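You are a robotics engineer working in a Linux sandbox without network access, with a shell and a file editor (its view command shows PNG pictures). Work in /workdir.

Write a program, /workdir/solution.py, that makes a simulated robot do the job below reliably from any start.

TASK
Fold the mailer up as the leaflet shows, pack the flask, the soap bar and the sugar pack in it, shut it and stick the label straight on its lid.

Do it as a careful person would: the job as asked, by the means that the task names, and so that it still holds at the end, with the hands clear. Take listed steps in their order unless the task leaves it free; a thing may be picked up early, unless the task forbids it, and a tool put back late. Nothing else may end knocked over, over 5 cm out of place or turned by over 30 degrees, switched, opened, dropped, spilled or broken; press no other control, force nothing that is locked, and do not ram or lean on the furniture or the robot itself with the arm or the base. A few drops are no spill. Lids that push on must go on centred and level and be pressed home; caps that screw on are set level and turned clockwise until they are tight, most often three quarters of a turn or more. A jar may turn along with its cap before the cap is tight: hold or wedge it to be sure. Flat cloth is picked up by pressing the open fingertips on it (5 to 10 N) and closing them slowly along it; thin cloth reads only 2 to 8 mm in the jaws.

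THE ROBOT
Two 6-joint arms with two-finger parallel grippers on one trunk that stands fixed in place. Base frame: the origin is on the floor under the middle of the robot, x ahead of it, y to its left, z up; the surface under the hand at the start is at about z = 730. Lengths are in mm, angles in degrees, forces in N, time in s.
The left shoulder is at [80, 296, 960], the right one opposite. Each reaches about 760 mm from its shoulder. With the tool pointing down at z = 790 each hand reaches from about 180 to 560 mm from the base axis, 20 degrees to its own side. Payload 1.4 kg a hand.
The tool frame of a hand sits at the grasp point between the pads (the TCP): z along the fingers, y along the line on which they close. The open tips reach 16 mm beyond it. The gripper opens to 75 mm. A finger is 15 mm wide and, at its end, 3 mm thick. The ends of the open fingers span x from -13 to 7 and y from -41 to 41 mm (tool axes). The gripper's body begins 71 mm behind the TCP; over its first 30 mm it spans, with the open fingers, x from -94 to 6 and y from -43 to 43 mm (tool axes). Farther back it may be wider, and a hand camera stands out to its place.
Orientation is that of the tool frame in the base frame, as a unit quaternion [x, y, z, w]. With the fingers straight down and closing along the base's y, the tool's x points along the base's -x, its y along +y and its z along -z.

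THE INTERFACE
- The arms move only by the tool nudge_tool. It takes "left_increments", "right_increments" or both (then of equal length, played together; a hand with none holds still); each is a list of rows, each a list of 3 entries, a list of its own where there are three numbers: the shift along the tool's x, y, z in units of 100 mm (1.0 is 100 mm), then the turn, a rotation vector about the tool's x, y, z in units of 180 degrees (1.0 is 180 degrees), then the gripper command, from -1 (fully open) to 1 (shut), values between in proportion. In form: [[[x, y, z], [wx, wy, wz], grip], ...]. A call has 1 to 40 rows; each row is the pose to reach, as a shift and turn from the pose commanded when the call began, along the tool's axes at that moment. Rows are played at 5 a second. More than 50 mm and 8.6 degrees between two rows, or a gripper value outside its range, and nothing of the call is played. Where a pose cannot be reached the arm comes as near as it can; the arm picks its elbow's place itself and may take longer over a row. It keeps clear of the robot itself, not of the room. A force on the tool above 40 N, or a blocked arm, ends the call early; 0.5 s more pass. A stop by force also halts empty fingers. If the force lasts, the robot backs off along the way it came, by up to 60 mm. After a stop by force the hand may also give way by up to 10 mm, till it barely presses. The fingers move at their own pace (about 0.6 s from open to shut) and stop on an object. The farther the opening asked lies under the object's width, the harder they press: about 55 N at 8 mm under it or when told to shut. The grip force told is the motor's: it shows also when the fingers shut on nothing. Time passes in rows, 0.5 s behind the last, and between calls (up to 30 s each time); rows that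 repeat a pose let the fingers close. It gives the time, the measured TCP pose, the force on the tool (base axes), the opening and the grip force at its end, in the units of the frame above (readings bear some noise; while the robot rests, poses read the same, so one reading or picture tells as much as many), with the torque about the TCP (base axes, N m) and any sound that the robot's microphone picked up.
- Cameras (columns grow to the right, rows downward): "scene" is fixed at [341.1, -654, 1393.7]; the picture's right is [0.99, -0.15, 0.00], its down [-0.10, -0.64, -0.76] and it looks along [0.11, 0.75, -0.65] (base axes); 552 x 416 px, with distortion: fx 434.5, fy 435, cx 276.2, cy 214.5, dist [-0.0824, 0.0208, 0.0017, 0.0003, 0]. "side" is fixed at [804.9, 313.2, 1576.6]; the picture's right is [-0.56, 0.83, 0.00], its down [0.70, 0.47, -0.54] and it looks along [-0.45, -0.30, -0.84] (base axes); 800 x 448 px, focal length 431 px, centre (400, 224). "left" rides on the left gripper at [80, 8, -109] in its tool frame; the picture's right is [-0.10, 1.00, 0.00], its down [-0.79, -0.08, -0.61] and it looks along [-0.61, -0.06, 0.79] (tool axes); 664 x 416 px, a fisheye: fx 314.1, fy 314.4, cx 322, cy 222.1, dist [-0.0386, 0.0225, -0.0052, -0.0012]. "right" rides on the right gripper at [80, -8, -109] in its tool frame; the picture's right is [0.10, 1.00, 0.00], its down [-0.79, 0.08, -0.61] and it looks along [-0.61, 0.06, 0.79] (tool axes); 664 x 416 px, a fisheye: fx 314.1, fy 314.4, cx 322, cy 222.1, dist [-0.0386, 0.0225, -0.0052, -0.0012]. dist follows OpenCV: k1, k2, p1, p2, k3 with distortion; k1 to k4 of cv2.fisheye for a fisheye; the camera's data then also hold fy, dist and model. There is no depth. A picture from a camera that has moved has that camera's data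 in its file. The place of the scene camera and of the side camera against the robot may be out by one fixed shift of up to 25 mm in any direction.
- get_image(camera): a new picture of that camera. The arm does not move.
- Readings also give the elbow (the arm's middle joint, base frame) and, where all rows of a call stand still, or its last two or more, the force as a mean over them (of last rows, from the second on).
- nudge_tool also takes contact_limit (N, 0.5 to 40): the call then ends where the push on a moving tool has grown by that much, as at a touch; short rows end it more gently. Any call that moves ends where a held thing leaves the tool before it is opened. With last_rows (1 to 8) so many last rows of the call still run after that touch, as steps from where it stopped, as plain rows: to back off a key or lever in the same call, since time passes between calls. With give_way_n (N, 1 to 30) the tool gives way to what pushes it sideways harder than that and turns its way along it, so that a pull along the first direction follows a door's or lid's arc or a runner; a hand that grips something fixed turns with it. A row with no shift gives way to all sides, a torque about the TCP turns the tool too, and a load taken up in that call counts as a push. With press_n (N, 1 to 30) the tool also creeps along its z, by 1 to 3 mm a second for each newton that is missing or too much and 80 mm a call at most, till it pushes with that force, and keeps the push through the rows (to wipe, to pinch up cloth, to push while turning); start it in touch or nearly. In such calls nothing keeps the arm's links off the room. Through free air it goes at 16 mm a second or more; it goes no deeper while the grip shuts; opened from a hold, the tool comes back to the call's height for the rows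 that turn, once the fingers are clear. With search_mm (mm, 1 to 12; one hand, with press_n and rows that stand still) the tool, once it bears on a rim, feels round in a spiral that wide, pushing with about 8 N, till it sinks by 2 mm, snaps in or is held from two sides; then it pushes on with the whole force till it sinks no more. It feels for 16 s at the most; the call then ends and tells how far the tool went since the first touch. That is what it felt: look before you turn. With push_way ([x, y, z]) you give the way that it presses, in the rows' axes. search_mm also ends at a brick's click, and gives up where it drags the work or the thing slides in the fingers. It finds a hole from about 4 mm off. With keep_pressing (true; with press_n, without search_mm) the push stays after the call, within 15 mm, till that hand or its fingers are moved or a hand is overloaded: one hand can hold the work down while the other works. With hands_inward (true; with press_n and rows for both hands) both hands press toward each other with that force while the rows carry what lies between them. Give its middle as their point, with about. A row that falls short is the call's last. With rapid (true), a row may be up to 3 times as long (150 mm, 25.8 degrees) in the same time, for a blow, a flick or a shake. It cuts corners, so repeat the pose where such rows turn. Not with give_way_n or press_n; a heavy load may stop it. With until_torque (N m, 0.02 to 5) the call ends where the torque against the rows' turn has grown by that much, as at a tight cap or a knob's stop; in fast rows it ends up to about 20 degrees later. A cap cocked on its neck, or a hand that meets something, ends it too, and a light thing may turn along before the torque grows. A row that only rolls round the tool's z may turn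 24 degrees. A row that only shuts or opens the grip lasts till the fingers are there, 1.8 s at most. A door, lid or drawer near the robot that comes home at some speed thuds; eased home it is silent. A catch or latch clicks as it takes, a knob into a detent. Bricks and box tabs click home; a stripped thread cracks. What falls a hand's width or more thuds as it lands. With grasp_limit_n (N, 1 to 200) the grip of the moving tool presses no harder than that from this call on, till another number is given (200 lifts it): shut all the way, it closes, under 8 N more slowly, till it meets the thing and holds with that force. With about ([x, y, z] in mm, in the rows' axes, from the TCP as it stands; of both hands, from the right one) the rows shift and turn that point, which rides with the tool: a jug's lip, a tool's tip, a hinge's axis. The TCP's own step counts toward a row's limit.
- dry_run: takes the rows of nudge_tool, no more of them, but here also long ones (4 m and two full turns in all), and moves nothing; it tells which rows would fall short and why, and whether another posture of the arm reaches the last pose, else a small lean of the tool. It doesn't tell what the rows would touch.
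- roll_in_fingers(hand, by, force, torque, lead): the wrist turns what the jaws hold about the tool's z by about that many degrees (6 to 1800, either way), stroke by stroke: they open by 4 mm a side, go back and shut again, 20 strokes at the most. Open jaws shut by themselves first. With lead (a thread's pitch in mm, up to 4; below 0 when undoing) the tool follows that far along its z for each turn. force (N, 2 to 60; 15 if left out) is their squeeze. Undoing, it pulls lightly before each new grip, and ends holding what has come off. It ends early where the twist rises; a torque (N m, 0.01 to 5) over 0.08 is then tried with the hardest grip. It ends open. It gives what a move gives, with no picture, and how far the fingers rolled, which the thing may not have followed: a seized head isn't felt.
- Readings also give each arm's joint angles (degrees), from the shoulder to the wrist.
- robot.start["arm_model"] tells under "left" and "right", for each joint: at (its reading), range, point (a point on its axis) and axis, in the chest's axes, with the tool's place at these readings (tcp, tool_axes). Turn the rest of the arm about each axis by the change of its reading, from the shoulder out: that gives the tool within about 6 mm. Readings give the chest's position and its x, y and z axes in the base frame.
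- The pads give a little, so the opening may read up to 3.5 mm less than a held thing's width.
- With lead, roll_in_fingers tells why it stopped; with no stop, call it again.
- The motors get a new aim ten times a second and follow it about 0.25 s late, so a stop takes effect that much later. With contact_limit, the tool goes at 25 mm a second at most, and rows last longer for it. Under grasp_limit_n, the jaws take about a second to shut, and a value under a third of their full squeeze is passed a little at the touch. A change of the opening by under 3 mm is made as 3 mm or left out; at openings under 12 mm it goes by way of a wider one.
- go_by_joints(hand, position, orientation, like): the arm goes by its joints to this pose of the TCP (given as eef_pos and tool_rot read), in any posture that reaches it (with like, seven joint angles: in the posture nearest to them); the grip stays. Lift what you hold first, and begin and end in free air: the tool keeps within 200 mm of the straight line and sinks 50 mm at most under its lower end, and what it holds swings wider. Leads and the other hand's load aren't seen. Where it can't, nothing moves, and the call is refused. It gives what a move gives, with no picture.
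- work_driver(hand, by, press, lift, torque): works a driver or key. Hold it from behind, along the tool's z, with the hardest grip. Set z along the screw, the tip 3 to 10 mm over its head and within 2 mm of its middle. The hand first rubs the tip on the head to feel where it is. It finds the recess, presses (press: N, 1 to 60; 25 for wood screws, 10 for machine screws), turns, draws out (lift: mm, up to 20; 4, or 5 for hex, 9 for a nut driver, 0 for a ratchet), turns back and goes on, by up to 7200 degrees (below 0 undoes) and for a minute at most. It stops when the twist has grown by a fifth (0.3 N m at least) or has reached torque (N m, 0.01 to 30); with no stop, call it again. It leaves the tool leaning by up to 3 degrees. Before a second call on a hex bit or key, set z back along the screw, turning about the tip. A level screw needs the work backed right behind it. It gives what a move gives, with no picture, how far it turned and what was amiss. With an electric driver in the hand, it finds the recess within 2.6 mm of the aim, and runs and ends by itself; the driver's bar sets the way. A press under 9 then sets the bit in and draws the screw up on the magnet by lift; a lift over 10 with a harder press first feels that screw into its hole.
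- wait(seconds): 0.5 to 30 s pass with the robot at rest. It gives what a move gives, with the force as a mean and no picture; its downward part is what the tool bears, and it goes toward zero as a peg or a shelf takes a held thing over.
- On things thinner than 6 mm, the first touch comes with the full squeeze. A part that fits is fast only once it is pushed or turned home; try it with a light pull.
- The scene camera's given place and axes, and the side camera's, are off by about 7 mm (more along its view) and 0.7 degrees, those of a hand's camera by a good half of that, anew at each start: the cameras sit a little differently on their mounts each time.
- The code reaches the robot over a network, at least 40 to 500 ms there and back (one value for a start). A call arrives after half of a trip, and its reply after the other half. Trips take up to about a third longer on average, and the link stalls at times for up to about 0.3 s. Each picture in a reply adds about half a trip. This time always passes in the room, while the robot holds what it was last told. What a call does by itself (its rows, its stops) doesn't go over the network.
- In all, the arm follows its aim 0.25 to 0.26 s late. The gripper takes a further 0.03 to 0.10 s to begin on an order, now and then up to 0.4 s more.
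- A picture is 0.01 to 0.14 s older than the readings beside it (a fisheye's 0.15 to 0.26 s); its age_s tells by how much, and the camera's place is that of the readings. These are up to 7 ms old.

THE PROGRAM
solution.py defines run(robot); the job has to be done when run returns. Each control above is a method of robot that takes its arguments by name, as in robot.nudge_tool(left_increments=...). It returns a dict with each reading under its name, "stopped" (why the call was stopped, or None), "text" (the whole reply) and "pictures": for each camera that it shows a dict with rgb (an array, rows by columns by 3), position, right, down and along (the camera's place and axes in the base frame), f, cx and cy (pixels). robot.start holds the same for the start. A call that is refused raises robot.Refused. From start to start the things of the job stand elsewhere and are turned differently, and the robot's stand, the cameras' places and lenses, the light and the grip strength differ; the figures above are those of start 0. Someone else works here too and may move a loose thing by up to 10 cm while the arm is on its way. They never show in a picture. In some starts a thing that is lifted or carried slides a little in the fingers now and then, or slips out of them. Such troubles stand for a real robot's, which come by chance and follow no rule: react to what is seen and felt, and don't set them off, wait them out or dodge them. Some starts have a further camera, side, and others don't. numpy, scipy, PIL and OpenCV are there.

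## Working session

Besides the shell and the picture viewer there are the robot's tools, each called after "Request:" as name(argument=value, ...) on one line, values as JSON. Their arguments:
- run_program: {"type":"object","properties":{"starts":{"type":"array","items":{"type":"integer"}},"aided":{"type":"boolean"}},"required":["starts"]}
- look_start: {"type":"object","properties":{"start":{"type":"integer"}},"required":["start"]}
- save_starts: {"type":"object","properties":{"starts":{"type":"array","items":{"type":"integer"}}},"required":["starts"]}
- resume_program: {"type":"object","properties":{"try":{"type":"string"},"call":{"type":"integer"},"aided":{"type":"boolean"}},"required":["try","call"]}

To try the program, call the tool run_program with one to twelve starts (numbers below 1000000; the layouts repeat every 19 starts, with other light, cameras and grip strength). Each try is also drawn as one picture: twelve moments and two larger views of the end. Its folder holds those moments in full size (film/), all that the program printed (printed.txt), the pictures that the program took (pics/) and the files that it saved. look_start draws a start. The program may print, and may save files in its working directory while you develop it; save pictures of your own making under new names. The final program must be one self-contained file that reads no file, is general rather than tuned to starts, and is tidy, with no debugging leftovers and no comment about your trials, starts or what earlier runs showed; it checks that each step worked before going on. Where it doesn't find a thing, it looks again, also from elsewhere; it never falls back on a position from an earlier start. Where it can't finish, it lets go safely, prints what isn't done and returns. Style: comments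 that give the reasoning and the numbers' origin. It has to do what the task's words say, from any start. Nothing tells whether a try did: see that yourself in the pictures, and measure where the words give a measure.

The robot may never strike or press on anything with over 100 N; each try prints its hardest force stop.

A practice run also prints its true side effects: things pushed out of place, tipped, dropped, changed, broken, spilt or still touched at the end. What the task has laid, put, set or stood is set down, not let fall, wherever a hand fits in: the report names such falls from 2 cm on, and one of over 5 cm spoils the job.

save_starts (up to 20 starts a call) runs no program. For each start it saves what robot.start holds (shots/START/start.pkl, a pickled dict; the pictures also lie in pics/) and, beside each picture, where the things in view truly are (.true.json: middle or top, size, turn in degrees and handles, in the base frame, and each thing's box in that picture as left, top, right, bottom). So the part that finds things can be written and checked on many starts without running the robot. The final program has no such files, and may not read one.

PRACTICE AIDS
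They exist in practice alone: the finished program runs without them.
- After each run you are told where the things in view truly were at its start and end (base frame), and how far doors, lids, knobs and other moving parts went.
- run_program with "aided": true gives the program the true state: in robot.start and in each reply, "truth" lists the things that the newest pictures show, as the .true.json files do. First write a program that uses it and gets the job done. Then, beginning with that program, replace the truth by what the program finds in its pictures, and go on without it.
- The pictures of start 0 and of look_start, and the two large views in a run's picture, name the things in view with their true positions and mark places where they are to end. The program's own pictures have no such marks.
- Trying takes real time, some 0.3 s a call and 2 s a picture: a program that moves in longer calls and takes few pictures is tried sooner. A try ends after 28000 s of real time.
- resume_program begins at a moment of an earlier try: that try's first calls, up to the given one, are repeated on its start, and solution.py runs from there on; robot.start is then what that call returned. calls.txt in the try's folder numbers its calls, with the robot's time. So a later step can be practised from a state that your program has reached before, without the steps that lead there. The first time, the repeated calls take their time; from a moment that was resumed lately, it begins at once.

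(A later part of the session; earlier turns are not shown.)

```bash
cd /workdir && cat src/job.py; cat src/dev.py; cat exp/common.py exp/all.py
```

```text
# ---------------------------------------------------------------- the job

def descend(cost, starts):
    """Go downhill on a grid from the best of the starts; returns the cost and the point that is reached.
    cost(point, limit) need not count beyond the limit."""
    best, least, tried = None, np.inf, set()

    def improves(point):
        nonlocal best, least
        value = least if point in tried else cost(point, least)
        tried.add(point)
        if value >= least:
            return False
        best, least = point, value
        return True

    for start in starts:
        improves(start)
    ways = sorted(np.array(list(np.ndindex(3, 3, 3))) - 1, key=np.linalg.norm)
    for size in (4, 2, 1):
        # Steps along one axis come first; slanting ones only where much is still amiss.
        while any(improves(tuple(best + size * way)) for way in ways if np.abs(way).sum() == 1 or least > 0.7):
            pass
    return least, best


class Job(Packer):
    """The stages of the job. Each first brings the mailer to a site, then does what is still to do, and checks it."""

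    SET = {'front': 76, 'tuck': 55, 'left wing': 88, 'right wing': 88, 'lid': 72}       # from these angles on a crease stays as it is

    def lacks(self, crease, least=None):
        return self.tracker.angles[crease] < (least or self.SET.get(crease, np.inf))

    def require(self, crease, least=None):
        self.check(not self.lacks(crease, least), f'the {crease} panel stands at only {self.tracker.angles[crease]:.0f} degrees')

    def find_things(self):
        self.survey(list(LOOKS))
        self.aside = max(self.aside, *[abs(self.things[name].T[1, 3]) + 70 for name in ITEMS])
        self.find_leaflet()
        self.locate('label')

    def raise_panel(self, site, name, least, peak):
        if self.lacks(name, least):
            self.shift(site)
            self.fold_flat(name, least, peak)

    def raise_first_ear(self):
        """Till an ear stands there is no hold to move the blank by, so the one comes first that lies better."""
        def ease(name):
            return self.best(self.prise_options(name), lambda *option: self.rate_prise(name, 178, card, *option))[1]

        self.clear_way([self.tracker.M])
        card = self.card()
        self.fold_flat(max([side + ' back ear' for side in HANDS], key=ease), 90, 178)

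    def straighten_front(self, site):
        self.shift(site)
        self.set_front()
        self.require('front')

    def crease_end(self, site, side):
        self.shift(site)
        holder = self.hold_front([other(side)], [72], pitches=[34])       # more upright, it is in the other hand's way
        for _ in range(2):
            if self.lacks(side + ' front ear', 85):
                self.fold_front_ear(side)
        self.require(side + ' front ear', 80)
        if self.lacks(side + ' outer', 15):
            self.raise_side(side)
        self.require(side + ' outer', 15)
        for _ in range(2):
            if self.lacks(side + ' top', 30):
                self.break_top(side)
        self.require(side + ' top', 30)
        self.let_go(holder)

    def fold_body(self, site):
        """Raise the back wall, which does not stand by itself, and roll the left side over the ears."""
        if self.lacks('left outer', 75):
            self.clear_way([site])
            # While the lid lies flat, the leaflet may keep the blank short of its site.
            self.shift(max((pose([-back, 0, 0]) @ site for back in range(0, 100, 5)), key=lambda M: min(self.clearance(M), 8)))
            self.park('left')
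            self.raise_back('left', site)
            self.require('back', 78)
        if self.clicks < 2:
            self.hold_back_ear('right')
            self.close_side('left', 2)
            self.let_go('right', 30, 40, 50)
            self.look('right', moved=4, changed={'right outer': 18, 'right inner': 25}, spread=5)

    def fold_right_side(self, site):
        if self.clicks < 4:
            self.shift(site)
            self.hold_side('left')
            self.close_side('right', 4)
            self.let_go('left', 30)
        for hand in HANDS:
            self.park(hand)
        self.look('scene', moved=3, changed={'lid': 0}, spread=2)

    def load(self, site, name):
        if name in self.things:
            self.shift(site)
            if name == ITEMS[-1] and self.lifted != name:
                self.make_room(nearer(self.things[name].T), name)
            self.pack(name)

    def gather(self, site):
        self.shift(site)
        for name in 2 * ITEMS[:2]:      # the second round checks the first
            self.draw_in(name)

    def fold_flaps(self, site):
        self.shift(site)
        if self.lacks('tuck') or self.lacks('right wing'):
            self.hold_lid('left')
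            if self.lacks('tuck', 35):
                self.turn_tuck('right')
            if self.lacks('tuck'):
                self.fold_tuck('right')
            if self.lacks('right wing'):
                self.fold_wing('right', give=3)
            self.let_go('left', 35, 85)
        self.require('tuck')
        self.require('right wing')

    def fold_left_wing(self, site):
        if self.lacks('left wing'):
            self.shift(site)
            self.hold_front(['right'], [45, 60])
            self.go('right', self.here('right'), push=-6 * UP)
            self.fold_wing('left', give=6)      # with two flaps folded there is no hold on the lid itself
            self.let_go('right')
        self.require('left wing')

    def close(self, site):
        if self.lacks('lid', 30):
            self.shift(site)
            self.park('right')
            self.shut('left', self.NIP + self.SHUT)
        elif self.lacks('lid'):
            self.back_up('right')
            self.shut('left', self.SHUT_ANEW)
        elif self.lacks('lid', 85):
            self.shut('left', ())
        self.require('lid', 85)
        self.tracker.fix(self.tracker.loose)
        self.choose_label_grip()        # the shut box cannot be shifted, so its site has to suit the label too

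    def put_label_on(self):
        if not self.held:
            self.take_label()
        _, hand, grip = self.held
        self.lay_label(hand, grip)
        self.find_label(hand)

    def stick_label(self):
        hand = nearer(self.tracker.M)
        self.press_label(self.find_label(hand))
        askew = wrap(2 * yaw(inv(self.find_label(hand)) @ self.tracker.M)) / 2      # its two ends look much alike
        self.check(abs(askew) < 10, f'the label lies {askew:.0f} degrees askew')

    # ------------------------------------------------------------ choosing the site

    def best_site(self, stage, *args):
        """The mailer's pose at which a stage has room, found by rehearsing it. Moving it or an item costs a little too."""
        def site(step):
            return pose(M[:3, 3] + [10 * step[0], 10 * step[1], 0], rot('z', yaw(M) + 3 * step[2]))

        def cost(step, limit):
            area = self.work_area([site(step)])
            items = sum(np.clip(1 - self.things[name].distance(area).min() / 35, 0, 0.3) for name in ITEMS if name in self.things)
            rehearsal = Rehearsal(self, limit)
            rehearsal.want = 0.4 * items + 0.1 * any(step) + 0.012 * np.linalg.norm(step) + (site(step)[1, 3] / 250) ** 4
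            with contextlib.suppress(Outdone):
                getattr(rehearsal, stage)(site(step), *args)
            return rehearsal.want

        def seeds(turn, *places):
            return [tuple(np.rint([(x - M[0, 3]) / 10, (y - M[1, 3]) / 10, wrap(turn - yaw(M)) / 3]).astype(int))
                    for x in (360, 330, 300) for y in places or (0, M[1, 3], 90, -90)]

        # The arms work best square to the mailer, with its middle about 360 mm ahead. On a crowded table the search begins anew.
        M, found = self.tracker.M, []
        for starts in (seeds(-90) + [(0, 0, 0)], seeds(-90, 180, -180), seeds(-90), seeds(-62), seeds(-118)):
            found.append(descend(cost, starts))
            if min(found)[0] < min(0.8 * len(found), 2):
                break
        return site(min(found)[1])

    # ------------------------------------------------------------ from stage to stage

    def withdraw(self):
        """Set down a carried item, let go of the card and take both hands away."""
        for hand, arm in self.arms.items():
            if arm.adrift:
                self.anchor(hand)
            if len(arm.load):
                self.put_back()
            if self.spare(self.posture(hand), card=self.card()) < 0:
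                with contextlib.suppress(Failure):
                    for wider, back in ((24, 12), (12, 70)):        # card that springs open may jam the jaws a second time
                        self.let_go(hand, min(arm.width + wider, 75), back)
        for hand in HANDS:
            self.park(hand)

    def review(self):
        """After a mishap, look at the mailer from both sides. Till a side is locked, the back wall sinks when it is let go."""
        sunk = {'back': 38, **side_angles('left', SPRUNG)} if self.clicks < 2 and not self.lacks('back', 45) else None
        for hand, otherwise in zip(HANDS, (sunk, None)):
            doubtful = {name: angle for name, angle in self.tracker.loose.items() if self.lacks(name)}
            self.peer(hand, self.tracker.M[:3, 3], 300, (30, 45))
            self.look(hand, 'scene', moved=15, changed=doubtful, spread=5, otherwise=otherwise)

    def perform(self, stage, *args):
        if stage in AT_A_SITE:
            args = self.best_site(stage, *args), *args
        getattr(self, stage)(*args)

    def attempt(self, what, stage, *args):
        """Do a stage; after a failure get clear, look again and take it up anew. Tells whether it is done."""
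        for again in range(6):
            self.margin = Job.margin + 10 * min(again, 2)
            try:
                if again:
                    self.withdraw()
                    if self.things:
                        self.review()
                self.perform(stage, *args)
                return True
            except (Failure, self.robot.Refused) as trouble:
                print(f'Trouble with {what}: {trouble}')
        return False


class Outdone(Exception):
    """A better site is known than the one that is being rehearsed."""


class Rehearsal(Job):
    """Goes through a stage on the model alone, and adds up how short of room its steps are."""

    def __init__(self, job, limit):
        self.arms, self.tracker, self.clicks = copy.deepcopy((job.arms, job.tracker, job.clicks))
        self.things = {name: thing for name, thing in job.things.items() if name not in ITEMS}
        self.hands = {name: nearer(thing.T) for name, thing in job.things.items()}
        self.want, self.limit = 0, limit

    def note(self, score):
        self.want += max(0.55 - score, 0) ** 2 + 6 * max(-0.1 - score, 0)
        if self.want > self.limit:
            raise Outdone

    def choose(self, options, rating, what, least=None):
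        option, score = self.best(options, rating)
        self.note(score)
        return option

    def go(self, hand, *path, opening=None, push=None, point=TIP, **_):
        arm = self.arms[hand]
        arm.goal = arm.q = arm.solve(path[-1], 1)
        arm.told = arm.goal if push is None else arm.goal + arm.give(arm.goal, push, point)
        if opening is not None:
            arm.opening = arm.width = np.ravel(opening)[-1]
        self.note(0.45 + min(self.spare(self.posture(hand), touching=True) / 15, arm.leeway(arm.goal) / 10))

    def travel(self, hand, T, opening=None):
        self.go(hand, T, opening=opening)

    def creep(self, hand, T, back):
        self.go(hand, T)

    def look(self, *names, changed=None, **_):
        self.tracker.loosen(0, changed or {})

    def check(self, condition, trouble):
        pass

    def dwell(self):
        pass

    def clear_way(self, sites):
        pass

    def sweep(self, site):
        return [site]

    def shift(self, site):
        self.note(self.clearance(site) / 6 - 0.8)
        super().shift(site)
        self.tracker.put(site)

    def press_tabs(self, side, forces, clicks):
        self.go(side, self.here(side), push=-0.85 * max(forces) * UP)

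    def draw_down(self, side, Y):
        pass

    def regrip(self, side, T, force):
        pass

    def press_home(self, side, X, clicks):
        super().press_home(side, X, clicks)
        self.clicks = clicks

    def fold_flat(self, name, least, peak):
        for rest in (0, least - 12):
            self.look(changed={name: rest})
            self.prise(name, peak)

    def find_in_box(self, hand, name):
        return self.BERTHS[name][0]

    def load(self, site, name):
        self.shift(site)
        self.choose(self.GRIPS, lambda *grip: self.rate_berth(self.hands[name], name, *grip), name)


STAGES = (('finding the mailer', 'find_mailer'),
          ('finding the goods and the label', 'find_things'),
          ('creasing a back ear', 'raise_first_ear'),
          *[(f'creasing the {side} back ear', 'raise_panel', side + ' back ear', 90, 178) for side in HANDS],
          *[(f'creasing the {side} inner wall', 'raise_panel', side + ' inner', 60, 118) for side in HANDS],
          ('raising the front wall', 'raise_panel', 'front', 70, 150),
          ('setting the front wall upright', 'straighten_front'),
          *[(f'creasing the {side} end', 'crease_end', side) for side in HANDS],
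          ('raising the back wall and rolling the left side', 'fold_body'),
          ('rolling the right side', 'fold_right_side'),
          *[(f'packing the {name}', 'load', name) for name in ITEMS],
          ('drawing the goods together', 'gather'),
          ('folding the tuck flap and the right wing', 'fold_flaps'),
          ('folding the left wing', 'fold_left_wing'),
          ('shutting the lid', 'close'),
          ('laying the label on the lid', 'put_label_on'),
          ('pressing the label down', 'stick_label'))
AT_A_SITE = ('raise_panel', 'straighten_front', 'crease_end', 'fold_body', 'fold_right_side', 'load', 'gather', 'fold_flaps',
             'fold_left_wing', 'close')


def run(robot):
    job, stages = Job(robot), list(STAGES)
    while stages and job.attempt(*stages[0]):
        del stages[0]
    try:
        job.withdraw()
    except (Failure, robot.Refused) as trouble:
        print(f'The hands may not be clear: {trouble}')
    print('Not done: ' + '; '.join(what for what, *_ in stages) if stages else 'Done.')

import pickle, json, time, base64, zlib, traceback
np.set_printoptions(precision=2, suppress=True, linewidth=200)
class Dev:
    """development wrapper: logs all calls"""
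    def __init__(s, robot):
        Dev.it = s; s.r = robot; s.start = robot.start; s.Refused = robot.Refused; s.n = N0; s.txt = open('log.txt', 'w'); s.bot = None; s.strict = False; s.verbose = False
        s.log = [('start', {}, robot.start, {})]; s.truth = {}; s.note(robot.start)
    def note(s, r):
        s.fresh = []
        for t in r.get('truth') or []:
            s.truth[t['name']] = t; s.fresh.append(t['name'])
        for n in list(s.fresh):
            w = 'mailer ' + n.split()[-2] + ' wall' if n.endswith(' ear') else None
            if w and w not in s.fresh and np.hypot(*s.truth[n]['axis'][:2]) < 0.5:
                a = s.truth[n]['axis']; y = np.radians(s.truth['mailer']['yaw']); out = np.array([-np.sin(y), np.cos(y)]) * (1 if 'back' in n else -1)
                s.truth[w] = dict(now=float(np.degrees(np.arctan2(abs(a[2]), np.sign(a[2]) * out @ a[:2])))); s.fresh.append(w)
    def say(s, *a):
        s.txt.write(' '.join(map(str, (f'[{s.n}]', *a))) + '\n'); s.txt.flush()
    def angles(s):
        m = s.truth.get('mailer', {})
        return f"M{m.get('centre')} {m.get('yaw')} t{m.get('tilt')} " + ' '.join(f"{''.join(w[0] for w in n.split()[1:])}={s.truth[n]['now']:.1f}" for n in sorted(s.fresh) if abs(s.truth[n].get('now', 0)) > 0.25)
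    def __getattr__(s, name):
        f = getattr(s.r, name)
        def call(**kw):
            r = f(**kw); s.n += 1; s.note(r)
            ex = {}
            if s.bot: ex = {h: dict(told=a.told.copy(), goal=a.goal.copy(), q=a.q.copy(), way=a.way.copy()) for h, a in s.bot.arms.items()}; ex['x'] = s.bot.tracker.x.copy()
            s.log.append((name, kw, r, ex))
            odd = [l for l in r['text'].split('\n') if l and not l.startswith(('time', 'left_', 'right_', 'chest', 'taken', 'stops so far')) and 'joints allow' not in l]
            if odd or r['stopped']: s.say('ODD', [o[:70] for o in odd])
            if s.strict and name != 'dry_run' and ('out of reach' in r['text'] or r['stopped'] and 'contact_limit' not in kw): raise RuntimeError('stop')
            if r.get('time', 0) > globals().get('CAP', 1e9): raise RuntimeError('time cap')
            return r
        return call
    def state(s):
        b = s.bot
        def plain(o):
            if type(o).__module__ == Bot.__module__ and not isinstance(o, (Dev, Picture)):
                return ('OBJ', type(o).__name__, {k: plain(v) for k, v in o.__dict__.items() if k not in ('robot', 'reply', 'bot') and not (isinstance(o, Tracker) and k == 'arms')})
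            if isinstance(o, dict): return {k: plain(v) for k, v in o.items()}
            if isinstance(o, (Picture, Dev)): return None
            return o
        return pickle.dumps((s.n, plain(b)))
    def mark(s, name):
        open(f'mark_{name}.pkl', 'wb').write(s.state()); s.say('MARK', name)
    def restore(s):
        def build(o):
            if isinstance(o, tuple) and len(o) == 3 and isinstance(o[0], str) and o[0] == 'OBJ':
                x = object.__new__(globals()[o[1]]); x.__dict__.update({k: build(v) for k, v in o[2].items()}); return x
            if isinstance(o, dict): return {k: build(v) for k, v in o.items()}
            return o
        b = build(pickle.loads(zlib.decompress(base64.b64decode(STATE)))[1]); b.tracker.arms = b.arms; b.robot = s; s.bot = b; b.reply = s.start
        return b
    def save(s):
        def small(r):
            if not r.get('pictures'): return r
            return {**r, 'pictures': {k: {**p, 'rgb': cv2.imencode('.jpg', np.uint8(p['rgb'])[..., ::-1], [cv2.IMWRITE_JPEG_QUALITY, 93, cv2.IMWRITE_JPEG_SAMPLING_FACTOR, cv2.IMWRITE_JPEG_SAMPLING_FACTOR_444])[1].tobytes()} for k, p in r['pictures'].items()}}
        L = [(n, kw, small(r), {k: v.astype(np.float64)[np.triu_indices(len(v))] if k == 'P' else v for k, v in ex.items()}) for n, kw, r, ex in s.log]
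        for k in range(0, len(L), 300): pickle.dump(L[k:k + 300], open(f'log{k // 300}.pkl', 'wb'))

def run(robot):
    d = Dev(robot)
    try:
        experiment(d)
    except Exception:
        t = [l[:150] for l in traceback.format_exc().split("\n") if l.strip(" ~^")]; d.say("\n".join(t[3:5] + t[-3:]))
    finally:
        d.save()
        if d.bot: d.mark('end')

TRUE = {'mailer front wall': 'front', 'mailer back wall': 'back', 'mailer lid': 'lid', 'mailer tuck flap': 'tuck'}
for _s in HANDS: TRUE.update({f'mailer {_s} {a}': f'{_s} {c}' for a, c in (('inner wall', 'inner'), ('outer wall', 'outer'), ('wall top', 'top'), ('front ear', 'front ear'), ('back ear', 'back ear'), ('lid wing', 'wing'))})
MOCK = globals().get('MOCK', False)
def now(d): return {TRUE[k]: v['now'] for k, v in d.truth.items() if k in TRUE}
def where(b, h, point=TIP): return apply(inv(b.tracker.M) @ b.arms[h].true_pose(), point).round(1)
def tips(b, h): w = b.arms[h].width / 2; return f"{where(b, h, [0, -w, 16])}{where(b, h, [0, w, 16])} f{b.arms[h].squeeze}"
def aided_look(b, *names, moved=0, changed=None, spread=8, otherwise=None):
    d = b.robot; tr = b.tracker; ps = [b.picture(name) for name in names]
    tr.loosen(moved, changed or {}, spread)
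    for k in range(len(names)): d.log[-1 - k][3].update(P=tr.P.astype(np.float64), x0=tr.x.copy(), changed=changed, moved=moved, spread=spread, otherwise=otherwise, true=now(d), fresh=list(d.fresh), names=names)
    if not MOCK and d.helped:
        for k, v in now(d).items(): tr.expect(tr.block['mailer'][6 + CREASES.index(k)], v, 0.3)
    n = [tr.update(ps, changed or (), otherwise)]
    wrong = ' '.join(f"{short(k)}{tr.angles[k]:.0f}/{v:.0f}" for k, v in now(d).items() if abs(tr.angles[k] - v) > 5)
    m = d.truth.get('mailer'); off = np.r_[tr.M[:2, 3] - m['centre'][:2], wrap(yaw(tr.M) - m['yaw'])] if m else np.zeros(3)
    jump = np.abs(off - getattr(d, 'off', 0)).max() > 3 if 'off' in d.__dict__ else True
    if not MOCK and (changed or d.verbose or not all(n) or jump or wrong != d.__dict__.get('wrong')):
        d.say('look', ''.join(x[0] for x in names), *n, f'off{off.round()}' if jump else '', *[f'{short(k)}~{v:.0f}' for k, v in list((changed or {}).items())[:4]], f'WRONG {wrong}' if wrong and wrong != d.__dict__.get('wrong') else '', d.angles())
    if not MOCK and d.rescue:
        seen = {t['name'] for l in d.log[-len(names):] for t in l[2].get('truth') or []} | set(d.fresh)
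        for k in seen & set(TRUE):
            v = d.truth[k]['now']
            if abs(tr.angles[TRUE[k]] - v) > 14: d.say('RESCUE', short(TRUE[k])); tr.expect(tr.block['mailer'][6 + CREASES.index(TRUE[k])], v, 2)
    d.wrong = wrong
    if jump: d.off = off
    return sum(n)
def short(k): return ''.join(w[0] for w in k.split()) if ' ' in k else k[:2]
def aid(helped=False):
    Dev.helped = helped; Dev.rescue = globals().get('RESCUE', False)
    find0 = find
    def found(picture, looks, T, reach, ground=WOOD):
        s, T = find0(picture, looks, T, reach, ground); d = Dev.it
        n = [k for k, v in LOOKS.items() if v[-1] == looks[-1]][0]; t = d.truth.get(n)
        if t and not MOCK: d.say('find', n[:4], f'{s:.2f}', np.r_[T[:2, 3] - t['centre'][:2] - d.off[:2], wrap(yaw(T) - t['yaw'])].round())
        return s, T
    globals()['find'] = found
    Bot.glance = aided_look
    choose, go = Folder.choose, Bot.go
    def chosen(b, options, rating, what, *a):
        o = choose(b, options, rating, what, *a); s = f"{what[4:]} {' '.join(str(x) if np.isscalar(x) else str(np.round(x[:2, -1] if np.ndim(x) == 2 else x, 1)) for x in o)}"
        if what != 'a view' and s != b.robot.__dict__.get('chosen'): b.robot.say(s, round(rating(*o), 1))
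        b.robot.chosen = s; return o
    site0 = Job.best_site
    def sited(b, *a):
        S = site0(b, *a); r = Rehearsal(b, np.inf); getattr(r, a[0])(S, *a[1:]); b.robot.say('site', *S[:2, 3].round().astype(int), round(yaw(S)), f'c{r.want:.1f}'); return S
    Job.best_site = sited
    def went(b, h, *a, **k):
        go(b, h, *a, **k); d = b.robot
        if d.verbose: d.say(h[0], tips(b, h), d.angles())
    Folder.choose, Bot.go = chosen, went
def whole(d, last=99, first=None):
    """the job from its start or from a saved state on"""
    aid(); b = d.bot = d.restore() if STATE else Job(d)
    globals()['print'] = d.say
    for k in range(getattr(b, 'stage', 0) if first is None else first, min(len(STAGES), last + 1)):
        t = time.process_time(); b.stage = k
        if not b.attempt(*STAGES[k]): d.say('GIVEN UP', k); break
        b.stage = k + 1; open(f'mark_{k}.pkl', 'wb').write(d.state())
        d.say('DONE', k, STAGES[k][1], f'{time.process_time() - t:.0f}s', *([f"{n[:4]}{np.r_[x.T[:2, 3] - (d.truth[n]['centre'][:2] + d.off[:2] if n in d.truth and n in LOOKS else 0), yaw(x.T) - (d.truth[n]['yaw'] if n in d.truth and n in LOOKS else 0)].round()}" for n, x in b.things.items()] if k == 1 and not MOCK else []))
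    else:
        if last > 50: b.withdraw()
    return b
RESCUE = False
CAP = 3300
def experiment(d): whole(d)
```

```bash
cd /workdir && for w in on_plane '\.force\b' 'card_points(' '\.fit\b' '\.rays(' 'HINGE' '\.lifted' 'SLOTS' 'def rod' 'LEVERS' 'rotvec(' 'PAPER' 'self.home' 'self.reply'; do echo "== $w"; grep -n -- "$w" src/{base,cam,model,arm,shape,track,find,bot,fold,pack,job}.py | cut -c1-150; done; echo; grep -ln 'on_plane\|\.force\b\|\.fit\b' tools/* exp/* /tmp/*.py 2>/dev/null | head -40; cat tools/mocks.sh; ls tools
```

```text
== on_plane
src/cam.py:58:    def on_plane(self, uv, z):
== \.force\b
src/arm.py:122:        self.force = np.array(reply[self.hand + '_force'], float)
== card_points(
src/shape.py:118:def card_points(M, angles, names=PANELS):
src/bot.py:232:        return cKDTree(card_points(self.tracker.M if M is None else M, {**self.tracker.angles, **(angles or {})}))
src/bot.py:236:        points = card_points(M, self.tracker.angles)
src/bot.py:343:            self.gains[name] *= fine_balance(picture, card_points(self.tracker.M, {}))
src/pack.py:149:        return np.vstack([card_points(M, angles) for M in sites])
== \.fit\b
src/track.py:260:        picture.fit = (fitting, len(chosen), (y - y0) @ firmness @ (y - y0), y[:6])
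== \.rays(
src/cam.py:60:        d = self.rays(uv) @ self.T[:3, :3].T
src/track.py:150:        ok &= first_hit(poses, eye, eye + picture.rays(uv + 2.5 * normal) @ camera[:3, :3].T)[1] < 0
== HINGE
src/fold.py:9:HINGE = (0, 59, 62)                     # of the lid, on the finished box
src/fold.py:619:            _, Y, Z = apply(inv(self.tracker.M) @ self.arms[hand].true_pose(), tip) - HINGE
== \.lifted
src/pack.py:243:        arm.load, self.held, self.lifted = apply(inv(self.grip(*grip)), thing.skin()), (name, hand, grip), name
src/pack.py:275:        if self.lifted != name or self.find_in_box(hand, name) is None:
src/job.py:109:            if name == ITEMS[-1] and self.lifted != name:
== SLOTS
src/model.py:53:SLOTS = [[(sx * x, sy * y) for x, y in ((95, 18.6), (95, 43.4), (99.5, 43.4), (99.5, 18.6))]
src/model.py:82:            loops += [Panel(None, 0, (0, 1), slot).outline[::-1] for slot in SLOTS]
src/model.py:117:            hit &= ~inside(SLOTS[-1], np.abs(at))
== def rod
src/shape.py:38:def rod(a, b, radius):
== LEVERS
src/bot.py:7:LEVERS = (8, 8, 7, 5, 4, 2.5)       # about how far the hand moves (mm) for a degree of each joint
src/bot.py:24:    return np.abs((b - a) * LEVERS).max()
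== rotvec(
src/base.py:25:def from_rotvec(w):
src/base.py:29:def rotvec(R):
src/base.py:30:    return Rotation.from_matrix(R).as_rotvec()
src/base.py:34:    return from_rotvec(np.eye(3)['xyz'.index(axis)] * np.radians(deg))
src/base.py:47:    return pose(v[:3], from_rotvec(np.radians(v[3:])))
src/base.py:51:    return np.r_[T[:3, 3], np.degrees(rotvec(T[:3, :3]))]
src/base.py:55:    R = from_rotvec(np.asarray(axis, float) * np.radians(deg))
src/base.py:73:    R = A[:3, :3] @ from_rotvec(t * rotvec(A[:3, :3].T @ B[:3, :3]))
src/track.py:75:        M = pose([y[0], y[1], TABLE + y[2]], rot('z', y[5]) @ from_rotvec(np.radians([y[3], y[4], 0])))
== PAPER
src/find.py:28:WOOD, PAPER = (112, 120, 116), (215, 215, 210)
src/find.py:33:    'label': (((-60, 60, 2, 118), (62, 64, 72), 75), ((-42.5, 42.5, -23, 23), PAPER, 0), ((11, 36, -15, 3), (140, 140, 137), 0)),
src/find.py:39:LEAFLET_FOOT = (((-240, 240, -30, 0), WOOD, 0), ((-210, 210, 0, 30), PAPER, 0))
== self.home
src/arm.py:32:        self.home = pose(model['tcp'] + chest, Rotation.from_matrix(np.array(model['tool_axes']).T).as_matrix())
src/arm.py:33:        self.lens = inv(self.home) @ Picture(hand, start['pictures'][hand]).given
src/arm.py:55:        return T @ self.home, points, axes
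== self.reply
src/bot.py:65:        self.reply = reply
src/bot.py:122:        stopped = self.reply['stopped'] or ''
src/bot.py:123:        short = re.search(r'out of reach.*?row (\d+).*?short by ([\d.]+) mm', self.reply['text'])

tools/carve.py
exp/e2.py
exp/f5.py
exp/p10.py
exp/p13.py
exp/p14.py
exp/p15.py
exp/p4.py
exp/p5.py
exp/p6.py
exp/p7.py
exp/p8.py
exp/p9.py
#!/bin/bash
# mocks.sh starts... : the planning-only mock on many layouts, two at a time
export OMP_NUM_THREADS=1 OPENBLAS_NUM_THREADS=1; mkdir -p /tmp/mock; cp /workdir/solution.py /tmp/mock/sol.py; export SOL=/tmp/mock/sol.py
printf '%s\n' "$@" | xargs -P 2 -I{} sh -c 'python3 /workdir/tools/mock.py {} > /tmp/mock/{}.txt 2>&1'
an1.py
build.py
bundle.py
cal1.py
cal2.py
calls.py
carve.py
chain.py
ed.py
either.py
fast.py
feas.py
guard.py
guard2.py
itemset.py
lg.py
lib.py
mkmark.py
mock.py
mocks.sh
mocksum.sh
notes.py
ov.sh
ovl.py
pics.py
replay.py
resc.py
rolls.py
show.py
sites.py
stops.py
times.py
tips.py
walls.py
where.py
```

```bash
cd /workdir && cat > /tmp/unused.py <<'E'
import ast,re,sys
s=''.join(open(f'/workdir/src/{n}.py').read() for n in open('/workdir/src/ORDER').read().split())
t=ast.parse(s)
names=set()
for n in ast.walk(t):
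    if isinstance(n,(ast.FunctionDef,ast.ClassDef)): names.add(n.name)
    if isinstance(n,ast.Attribute) and isinstance(n.ctx,ast.Store): names.add(n.attr)
    if isinstance(n,ast.Name) and isinstance(n.ctx,ast.Store): names.add(n.id)
    if isinstance(n,ast.arg): names.add(n.arg)
used=set()
for n in ast.walk(t):
    if isinstance(n,ast.Attribute) and isinstance(n.ctx,ast.Load): used.add(n.attr)
    if isinstance(n,ast.Name) and isinstance(n.ctx,ast.Load): used.add(n.id)
    if isinstance(n,ast.Constant) and isinstance(n.value,str): used.add(n.value)
print('unused',sorted(names-used))
print('no doc:',[n.name for c in [t]+[x for x in t.body if isinstance(x,ast.ClassDef)] for n in c.body if isinstance(n,(ast.FunctionDef,ast.ClassDef)) and not ast.get_docstring(n) and n.end_lineno-n.lineno>3])
print('long',[(i+1,len(l)) for i,l in enumerate(s.split('\n')) if len(l)>140])
print(len(s.split('\n')))
E
python3 /tmp/unused.py; python3 -m pyflakes --version
```

```text
unused ['_', '__init__', 'on_plane', 'run']
no doc: ['pose', 'make_panels', 'make_grids', 'run', '__init__', '__init__', '__init__', 'chain', 'true_pose', 'take_reading', '__init__', '__init__', 'read', 'picture', 'prise_options', 'rate_prise', 'let_go', 'roll_path', 'roll', 'fold_wing', 'clear', 'rate_grip', 'set_in', 'choose_label_grip', 'find_things', 'crease_end', 'fold_right_side', 'load', 'fold_flaps', 'fold_left_wing', 'close', 'put_label_on', 'stick_label', '__init__', 'go']
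long [(825, 141), (1325, 141), (1906, 145)]
2690
python3.13: No module named pyflakes
```

```bash
cd /workdir && cp -r src old/src_103 && cat > /tmp/e104.py <<'E'
import sys; sys.path.insert(0,'/workdir/tools')
from ed import *
sub('base','import contextlib\n','''"""Folds a card mailer, packs three items into it, shuts it and sticks a label on its lid.

The hands truly lie degrees and millimetres from where they are read, and the force readings are mostly friction. So:
- A model of the mailer (rigid panels on creases) is fitted to the edges in the pictures. The same fit measures the
  errors of the arms and cameras, and tells after each step how far every crease has got.
- Forces are not measured but made: the joints are springs, and are commanded beyond the contact by force over stiffness.
- Card springs back, so each crease is first folded too far and held there. Only then are the walls put together.
- Each stage is rehearsed on the model to find the place where the arms have room for it, and the mailer is drawn there.
- Each stage checks its result. After a failure the hands get clear, look again and do what is still missing.

Lengths are in mm, angles in degrees and forces in N. Poses are 4 x 4 matrices, in the base frame unless said otherwise.
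"""
import contextlib
''')
sub('base','''TABLE = 730.0
''','''TABLE = 730.0                          # the work surface's height, as the task gives it
''')
sub('cam','class Picture:','''# ---------------------------------------------------------------- the cameras

class Picture:''')
put('cam','    def on_plane','    def sample','')
sub('arm',"""        self.force = np.array(reply[self.hand + '_force'], float)\n""",'')
sub('arm','''    def chain(self, q):
''','''    def chain(self, q):
        """The faultless arm at these joint angles: the tool's pose, and a point and the axis of each joint."""
''')
sub('arm','''    def true_pose(self, q=None, way=None, errors=None):
''','''    def true_pose(self, q=None, way=None, errors=None):
        """Where the hand truly is at these readings, after each joint has last run this way."""
''')
sub('model','''def make_panels():
''','''def make_panels():
    """The blank's panels, parents first. Each side is a strip of three (outer wall, top, inner wall) that is rolled over the ears."""
''')
sub('shape','''def make_grids(step=9):
''','''def make_grids(step=9):
    """Points all over each panel, too close together for a finger to pass between them."""
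''')
sub('shape','def card_points(M, angles, names=PANELS):','def card_points(M, angles):')
sub('shape','for name in names])','for name in PANELS])')
sub('shape','''def both(points, opening):
''','''def both(points, opening):
    """Both fingers at this opening, from the points of one."""
''')
sub('shape','''def rod(a, b, radius):
''','''def rod(a, b, radius):
    """A row of overlapping balls from a to b."""
''')
sub('track','''        picture.fit = (fitting, len(chosen), (y - y0) @ firmness @ (y - y0), y[:6])
        if fitting < 0.3 * len(chosen):
''','''        if fitting < 0.3 * len(chosen):     # so few may fit by chance
''')
sub('track','''        self.arms = arms
''','''        self.arms = arms
        # The task gives the scene camera's errors: a fixed shift of up to 25 mm, 7 mm more and 0.7 degrees.
''')
sub('track',"the fixed cameras' errors","the scene camera's errors")
sub('track','''    def unpack(y):
''','''    def unpack(y):
        """The mailer's pose and crease angles from its part of the state."""
''')
sub('track','''def is_card(colour):
''','''def is_card(colour):
    """By the ratios of CARD_COLOUR (red 1.6 times blue and 1.2 times green), widened for glare and for light cast back by other card."""
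''')
sub('bot','''    def picture(self, name, data=None):
        picture = Picture(name, data or self.robot.get_image(camera=name)['pictures'][name])
''','''    def picture(self, name):
        """A new picture, with its camera's true pose, balanced colours and a mask of the arms."""
        picture = Picture(name, self.robot.get_image(camera=name)['pictures'][name])
''')
sub('bot','''    def here(self, hand):
''','''    def here(self, hand):
        """The pose at which the hand's last move was meant to end."""
''')
sub('bot','''    def card(self, angles=None, M=None):
''','''    def card(self, angles=None, M=None):
        """The mailer as a k-d tree of points: as it is, or with these angles and at this pose."""
''')
sub('bot','''    def choose(self, options, rating, what, least=-0.3):
''','''    def choose(self, options, rating, what, least=-0.3):
        """The best option. The margins of `spare` allow for a rating a little under 0 (-0.3 is 4.5 mm)."""
''')
sub('bot','''    def park(self, hand):
''','''    def park(self, hand):
        """Take a hand out of the other one's way: to its own side, high over everything on the table."""
''')
sub('fold','''    def prise_options(self, name):
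''','''    def prise_options(self, name):
        """The ways to take a panel: hand, place along the crease, the camera's side, pitch and tilt."""
''')
sub('fold','''    def let_go(self, hand, opening=35, back=65, up=0):
''','''    def let_go(self, hand, opening=35, back=65, up=0):
        """Open the jaws and draw them back. A push is eased first, or the arm would spring forwards."""
''')
sub('fold','''    def roll_path(self, side, pitch, Y):
''','''    def roll_path(self, side, pitch, Y):
        """The hand's poses and openings that lead the fingertips that way."""
''')
sub('fold','''    def roll(self, side):
''','''    def roll(self, side):
        """Roll a side over its ears. Jaws that stay too wide take it again further down, where they have more leverage."""
''')
sub('fold','''    def fold_wing(self, side, give):
''','''    def fold_wing(self, side, give):
        """Folded to 160 degrees, a wing springs back to about 96 and so passes inside the box's side."""
''')
sub('fold','''        broken = self.swing_side(side, 56, lambda''','''        opening = np.clip(1.5 * self.tracker.angles[side + ' inner'], 56, 75)       # the jaws have to pass the bent inner wall
        broken = self.swing_side(side, opening, lambda''')
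sub('fold',"""spread=1 if reached > 68 else 5, otherwise={'lid': 53""","""spread=1 if reached > 68 else 5,
                  otherwise={'lid': 53""")
sub('pack','''    def clear(self, area, names):
''','''    def clear(self, area, names):
        """Slide these items off an area (a set of points); one that has fallen short gets two more turns."""
''')
sub('pack','''    def berth(self, name, way, pitch):
''','''    def berth(self, name, way, pitch):
        """The hand's pose as it sets an item down in the box."""
''')
sub('pack','''    def rate_grip(self, name, T, card, *grip):
''','''    def rate_grip(self, name, T, card, *grip):
        """How well an item at pose T can be taken so; the open fingers must keep off the card and the robot's stand too."""
''')
sub('pack','''    def set_in(self, name, hand, grip):
''','''    def set_in(self, name, hand, grip):
        """Lower the carried item till it bears on the box's floor. There is room to open the jaws by only 7 mm."""
''')
sub('pack','''    def choose_label_grip(self):
''','''    def choose_label_grip(self):
        """A sticky label cannot be taken anew, so one grip has to suit both the feeder and the lid."""
''')
sub('job','''    def crease_end(self, site, side):
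''','''    def crease_end(self, site, side):
        """Fold a front ear in and break the creases of the side next to it, while the other hand holds the front wall."""
''')
sub('job','''    def load(self, site, name):
        if name in self.things:
''','''    def load(self, site, name):
        """Pack an item that still lies on the table. The last one goes between the other two."""
        if name in self.things:
''')
sub('job','''    def fold_flaps(self, site):
''','''    def fold_flaps(self, site):
        """Fold the tuck flap and the right wing, while the left hand holds the standing lid."""
''')
sub('job','''    def close(self, site):
''','''    def close(self, site):
        """Shut the lid: one that stands, one that has sprung half open again, or one that is nearly home."""
''')
sub('job','''    def stick_label(self):
''','''    def stick_label(self):
        """Press the laid label down, and see that it lies square to the lid."""
''')
E
python3 /tmp/e104.py; grep -n "self.picture(.*,\|b.picture(.*,\|\.picture(.*data" src/*.py tools/mock.py exp/common.py | cut -c1-170; python3 /tmp/unused.py; cat $(sed 's/\S\+/src\/&.py/g' src/ORDER) | awk 'length>140'
```

```text
src/bot.py:327:        score, M = max((find_blank(self.picture(name)) for name in ('scene', *HANDS)), key=lambda found: found[0])
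src/pack.py:89:        score, T = match(self.picture(hand), LOOKS[name], thing.T, 30, 2, np.arange(-16, 16.1, 4))
unused ['_', '__init__', 'run']
no doc: ['pose', 'run', '__init__', '__init__', '__init__', 'take_reading', '__init__', '__init__', 'read', 'rate_prise', 'find_things', 'fold_right_side', 'fold_left_wing', 'put_label_on', '__init__', 'go']
long [(841, 141), (1346, 141)]
2728
    'flask': (((-46.5, 33, -22, 22), (195, 195, 175), 16), ((-37, 24, 0, 16.5), (105, 155, 110), 0), ((33, 46.5, -8, 8), (55, 135, 70), 16)),
            steps = [(0 if rest > 8 else -3, edge, min(squeeze, 18)), (tilt, behind * cos(tilt) + length * cos(slant) - 2, min(squeeze, 14))]
```

```bash
cd /workdir && cat > /tmp/e104b.py <<'E'
import sys; sys.path.insert(0,'/workdir/tools')
from ed import *
sub('find',"""(105, 155, 110), 0), ((33, 46.5""","""(105, 155, 110), 0),
              ((33, 46.5""")
sub('fold',"""min(squeeze, 18)), (tilt, behind""","""min(squeeze, 18)),
                     (tilt, behind""")
E
python3 /tmp/e104b.py; python3 /tmp/unused.py; cat tools/mock.py; cat > tools/final.sh <<'E'
#!/bin/bash
cd /workdir/src && cat $(sed 's/\S\+/&.py/g' ORDER) > ../solution.py && python3 -c "compile(open('/workdir/solution.py').read(),'s','exec')" && wc -l ../solution.py
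E
chmod +x tools/final.sh; export OMP_NUM_THREADS=1; python3 tools/build.py all; time tools/mocks.sh 10 1; N=4 tools/mocksum.sh 10 1
```

```text
unused ['_', '__init__', 'run']
no doc: ['pose', 'run', '__init__', '__init__', '__init__', 'take_reading', '__init__', '__init__', 'read', 'rate_prise', 'find_things', 'fold_right_side', 'fold_left_wing', 'put_label_on', '__init__', 'go']
long []
2730
"""kinematic dry run of solution.py: prints reach failures and clearance violations"""
import os,sys,pickle,glob,time,json,numpy as np
n=sys.argv[1] if len(sys.argv)>1 else 12
os.makedirs(f'/tmp/mock/{n}',exist_ok=True); os.chdir(f'/tmp/mock/{n}')
g={'__name__':'sol','MOCK':True}; exec(compile(open(os.environ.get('SOL','/workdir/solution.py')).read(),'solution.py','exec'),g)
n=sys.argv[1] if len(sys.argv)>1 else 12
st=pickle.load(open(f'/workdir/shots/{n}/start.pkl','rb'))
st['truth']=[t for f in glob.glob(f'/workdir/shots/{n}/pics/*.true.json') for t in json.load(open(f))['things']]
class R:
    start=st; Refused=ZeroDivisionError
    def reply(s):
        r={k:v for k,v in st.items() if k not in('pictures','arm_model','truth')}; r['text']=''
        for h,a in s.d.bot.arms.items():
            r[h+'_joint angles']=np.insert(a.goal,2,0); r[h+'_grip_width']=a.opening
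        return r
    def nudge_tool(s,**k): return s.reply()
    def wait(s,**k): return s.reply()
    def go_by_joints(s,**k): return s.reply()
    def get_image(s,camera): return dict(text='',stopped=None,pictures={camera:st['pictures'][camera]})
g['Tracker'].observe=lambda s,p,*a,**k:(setattr(p,'fit',(999,999,0,np.zeros(6))),999)[1]
g['Tracker'].search=lambda s,p,c:None
g['square_up']=lambda p,T:T
_seen=[]
def _find(p,looks,T,*a):
    if getattr(g['Dev'].it.bot,'stage',0)==16 and len(_seen)<2:
        _seen.append(1); return 0.9,T@g['pose']([57 if len(_seen)==1 else -57,12,0])
    return 0.9,T
g['find']=_find
g['match']=lambda p,looks,T,*a:(0.9,T)
TT={t['name']:t for t in st['truth']}
def tp(k,z=0): return g['pose']([*TT[k]['centre'][:2],730+z],g['rot']('z',TT[k]['yaw']))
g['find_anywhere']=lambda ps,k,m:(0.9,tp(k,-g['BOUNDS'][k][0][2]))
g['find_blank']=lambda p:(0.9,tp('mailer'))
FOOT={0:727,1:671,2:679,3:685,4:747,5:673,6:670,7:676,8:612,9:625,10:727,11:651,12:670,13:625,14:696,15:636,16:642,17:691,18:670}
g['match']=lambda p,looks,T,*a:(0.9,g['pose']([FOOT[int(n)],T[1,3],730],T[:3,:3]) if looks is g['LEAFLET_FOOT'] else T)
g['draw_arm']=lambda *a:None
g['card_votes']=lambda p:np.zeros(p.rgb.shape[:2],np.float32)
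_init=g['Tracker'].__init__
def init(s,arms):
    _init(s,arms); rng=np.random.default_rng(int(n)+100*int(os.environ.get('SEED',0)))
    for h in arms: s.x[s.block[h]]=rng.normal(0,g['ARM_SPREAD'])*0.8
    s.adopt(s.x,s.P)
g['Tracker'].__init__=init
_check=g['Bot'].check
g['Bot'].check=lambda s,c,t:_check(s,c or 'no hand' not in t,t)
_prise=g['Folder'].fold_flat
g['Folder'].fold_flat=lambda s,name,least,peak:g['Rehearsal'].fold_flat(s,name,least,peak)
_ph=g['Folder'].press_home
def ph(s,side,X,clicks): _ph(s,side,X,clicks); s.clicks=clicks
g['Folder'].press_home=ph
follow=g['Bot'].follow
def line():
    import inspect
    return [f'{f.function}:{f.lineno}' for f in inspect.stack() if f.filename=='solution.py' and f.function not in('go','went','creep')][:2]
def checked(s,hand,joints,openings,**k):
    a=s.arms[hand]; lag=a.lag.copy(); follow(s,hand,joints,openings,**k); o=s.posture(g['other'](hand)); worst={}
    for i in list(range(0,len(joints),4))+[-1]:
        read=g['balls'](a,joints[i]+a.push,openings[i]); true=g['placed'](a,joints[i],openings[i])[1]; x=true[2*len(g['ROUGH_FINGER']):]
        v={'arms':g['distance'](true,o[1])-15,'guard':g['distance'](read,o[0])-35,'plat':np.min(np.maximum(read[:,0]-164,read[:,2]-900)-read[:,3]),'table':np.min(x[:,2]-x[:,3])-738+9*bool(len(a.load)),'joint':a.leeway(joints[i])}
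        for kk,x in v.items(): worst[kk]=min(worst.get(kk,1e9),x)
    bad={kk:round(x) for kk,x in worst.items() if x<-3}
    if bad: d.say('BAD',hand,line(),bad)
g['Bot'].follow=checked
r=R(); d=g['Dev'](r); r.d=d; t=time.time()
try: g['experiment'](d); msg=f"mock ok, calls {d.n-g['N0']}, {time.time()-t:.0f} s"
except Exception:
    import traceback; msg='\n'.join([l[:170] for l in traceback.format_exc().split('\n') if '~' not in l and '^' not in l][-8:])
d.txt.flush(); print(*[l[:170] for l in open('log.txt').read().split('\n') if l and 'look' not in l and 'MARK' not in l and '] l [' not in l and '] r [' not in l],msg,sep='\n')
== 10 mock ok, calls 855, 83 s slides 0
[332] site 378 63 -97 c1.2
== 1 mock ok, calls 834, 80 s slides 0
[336] site 379 -43 -88 c1.2
real	1m23.417s
user	2m41.439s
sys	0m0.265s
```

```bash
cd /workdir && tools/final.sh && grep -n "truth\|open(\|pickle\|Dev\b\|MOCK\|STATE\|N0" solution.py; cp solution.py old/final_104.py; rm -rf old/src_104; cp -r src old/src_104; tail -12 solution.py; df -h /workdir | tail -1
```

```text
2729 ../solution.py
             'fold_left_wing', 'close')


def run(robot):
    job, stages = Job(robot), list(STAGES)
    while stages and job.attempt(*stages[0]):
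        del stages[0]
    try:
        job.withdraw()
    except (Failure, robot.Refused) as trouble:
        print(f'The hands may not be clear: {trouble}')
    print('Not done: ' + '; '.join(what for what, *_ in stages) if stages else 'Done.')
/dev/vda        252G   13G   69G  16% /
```

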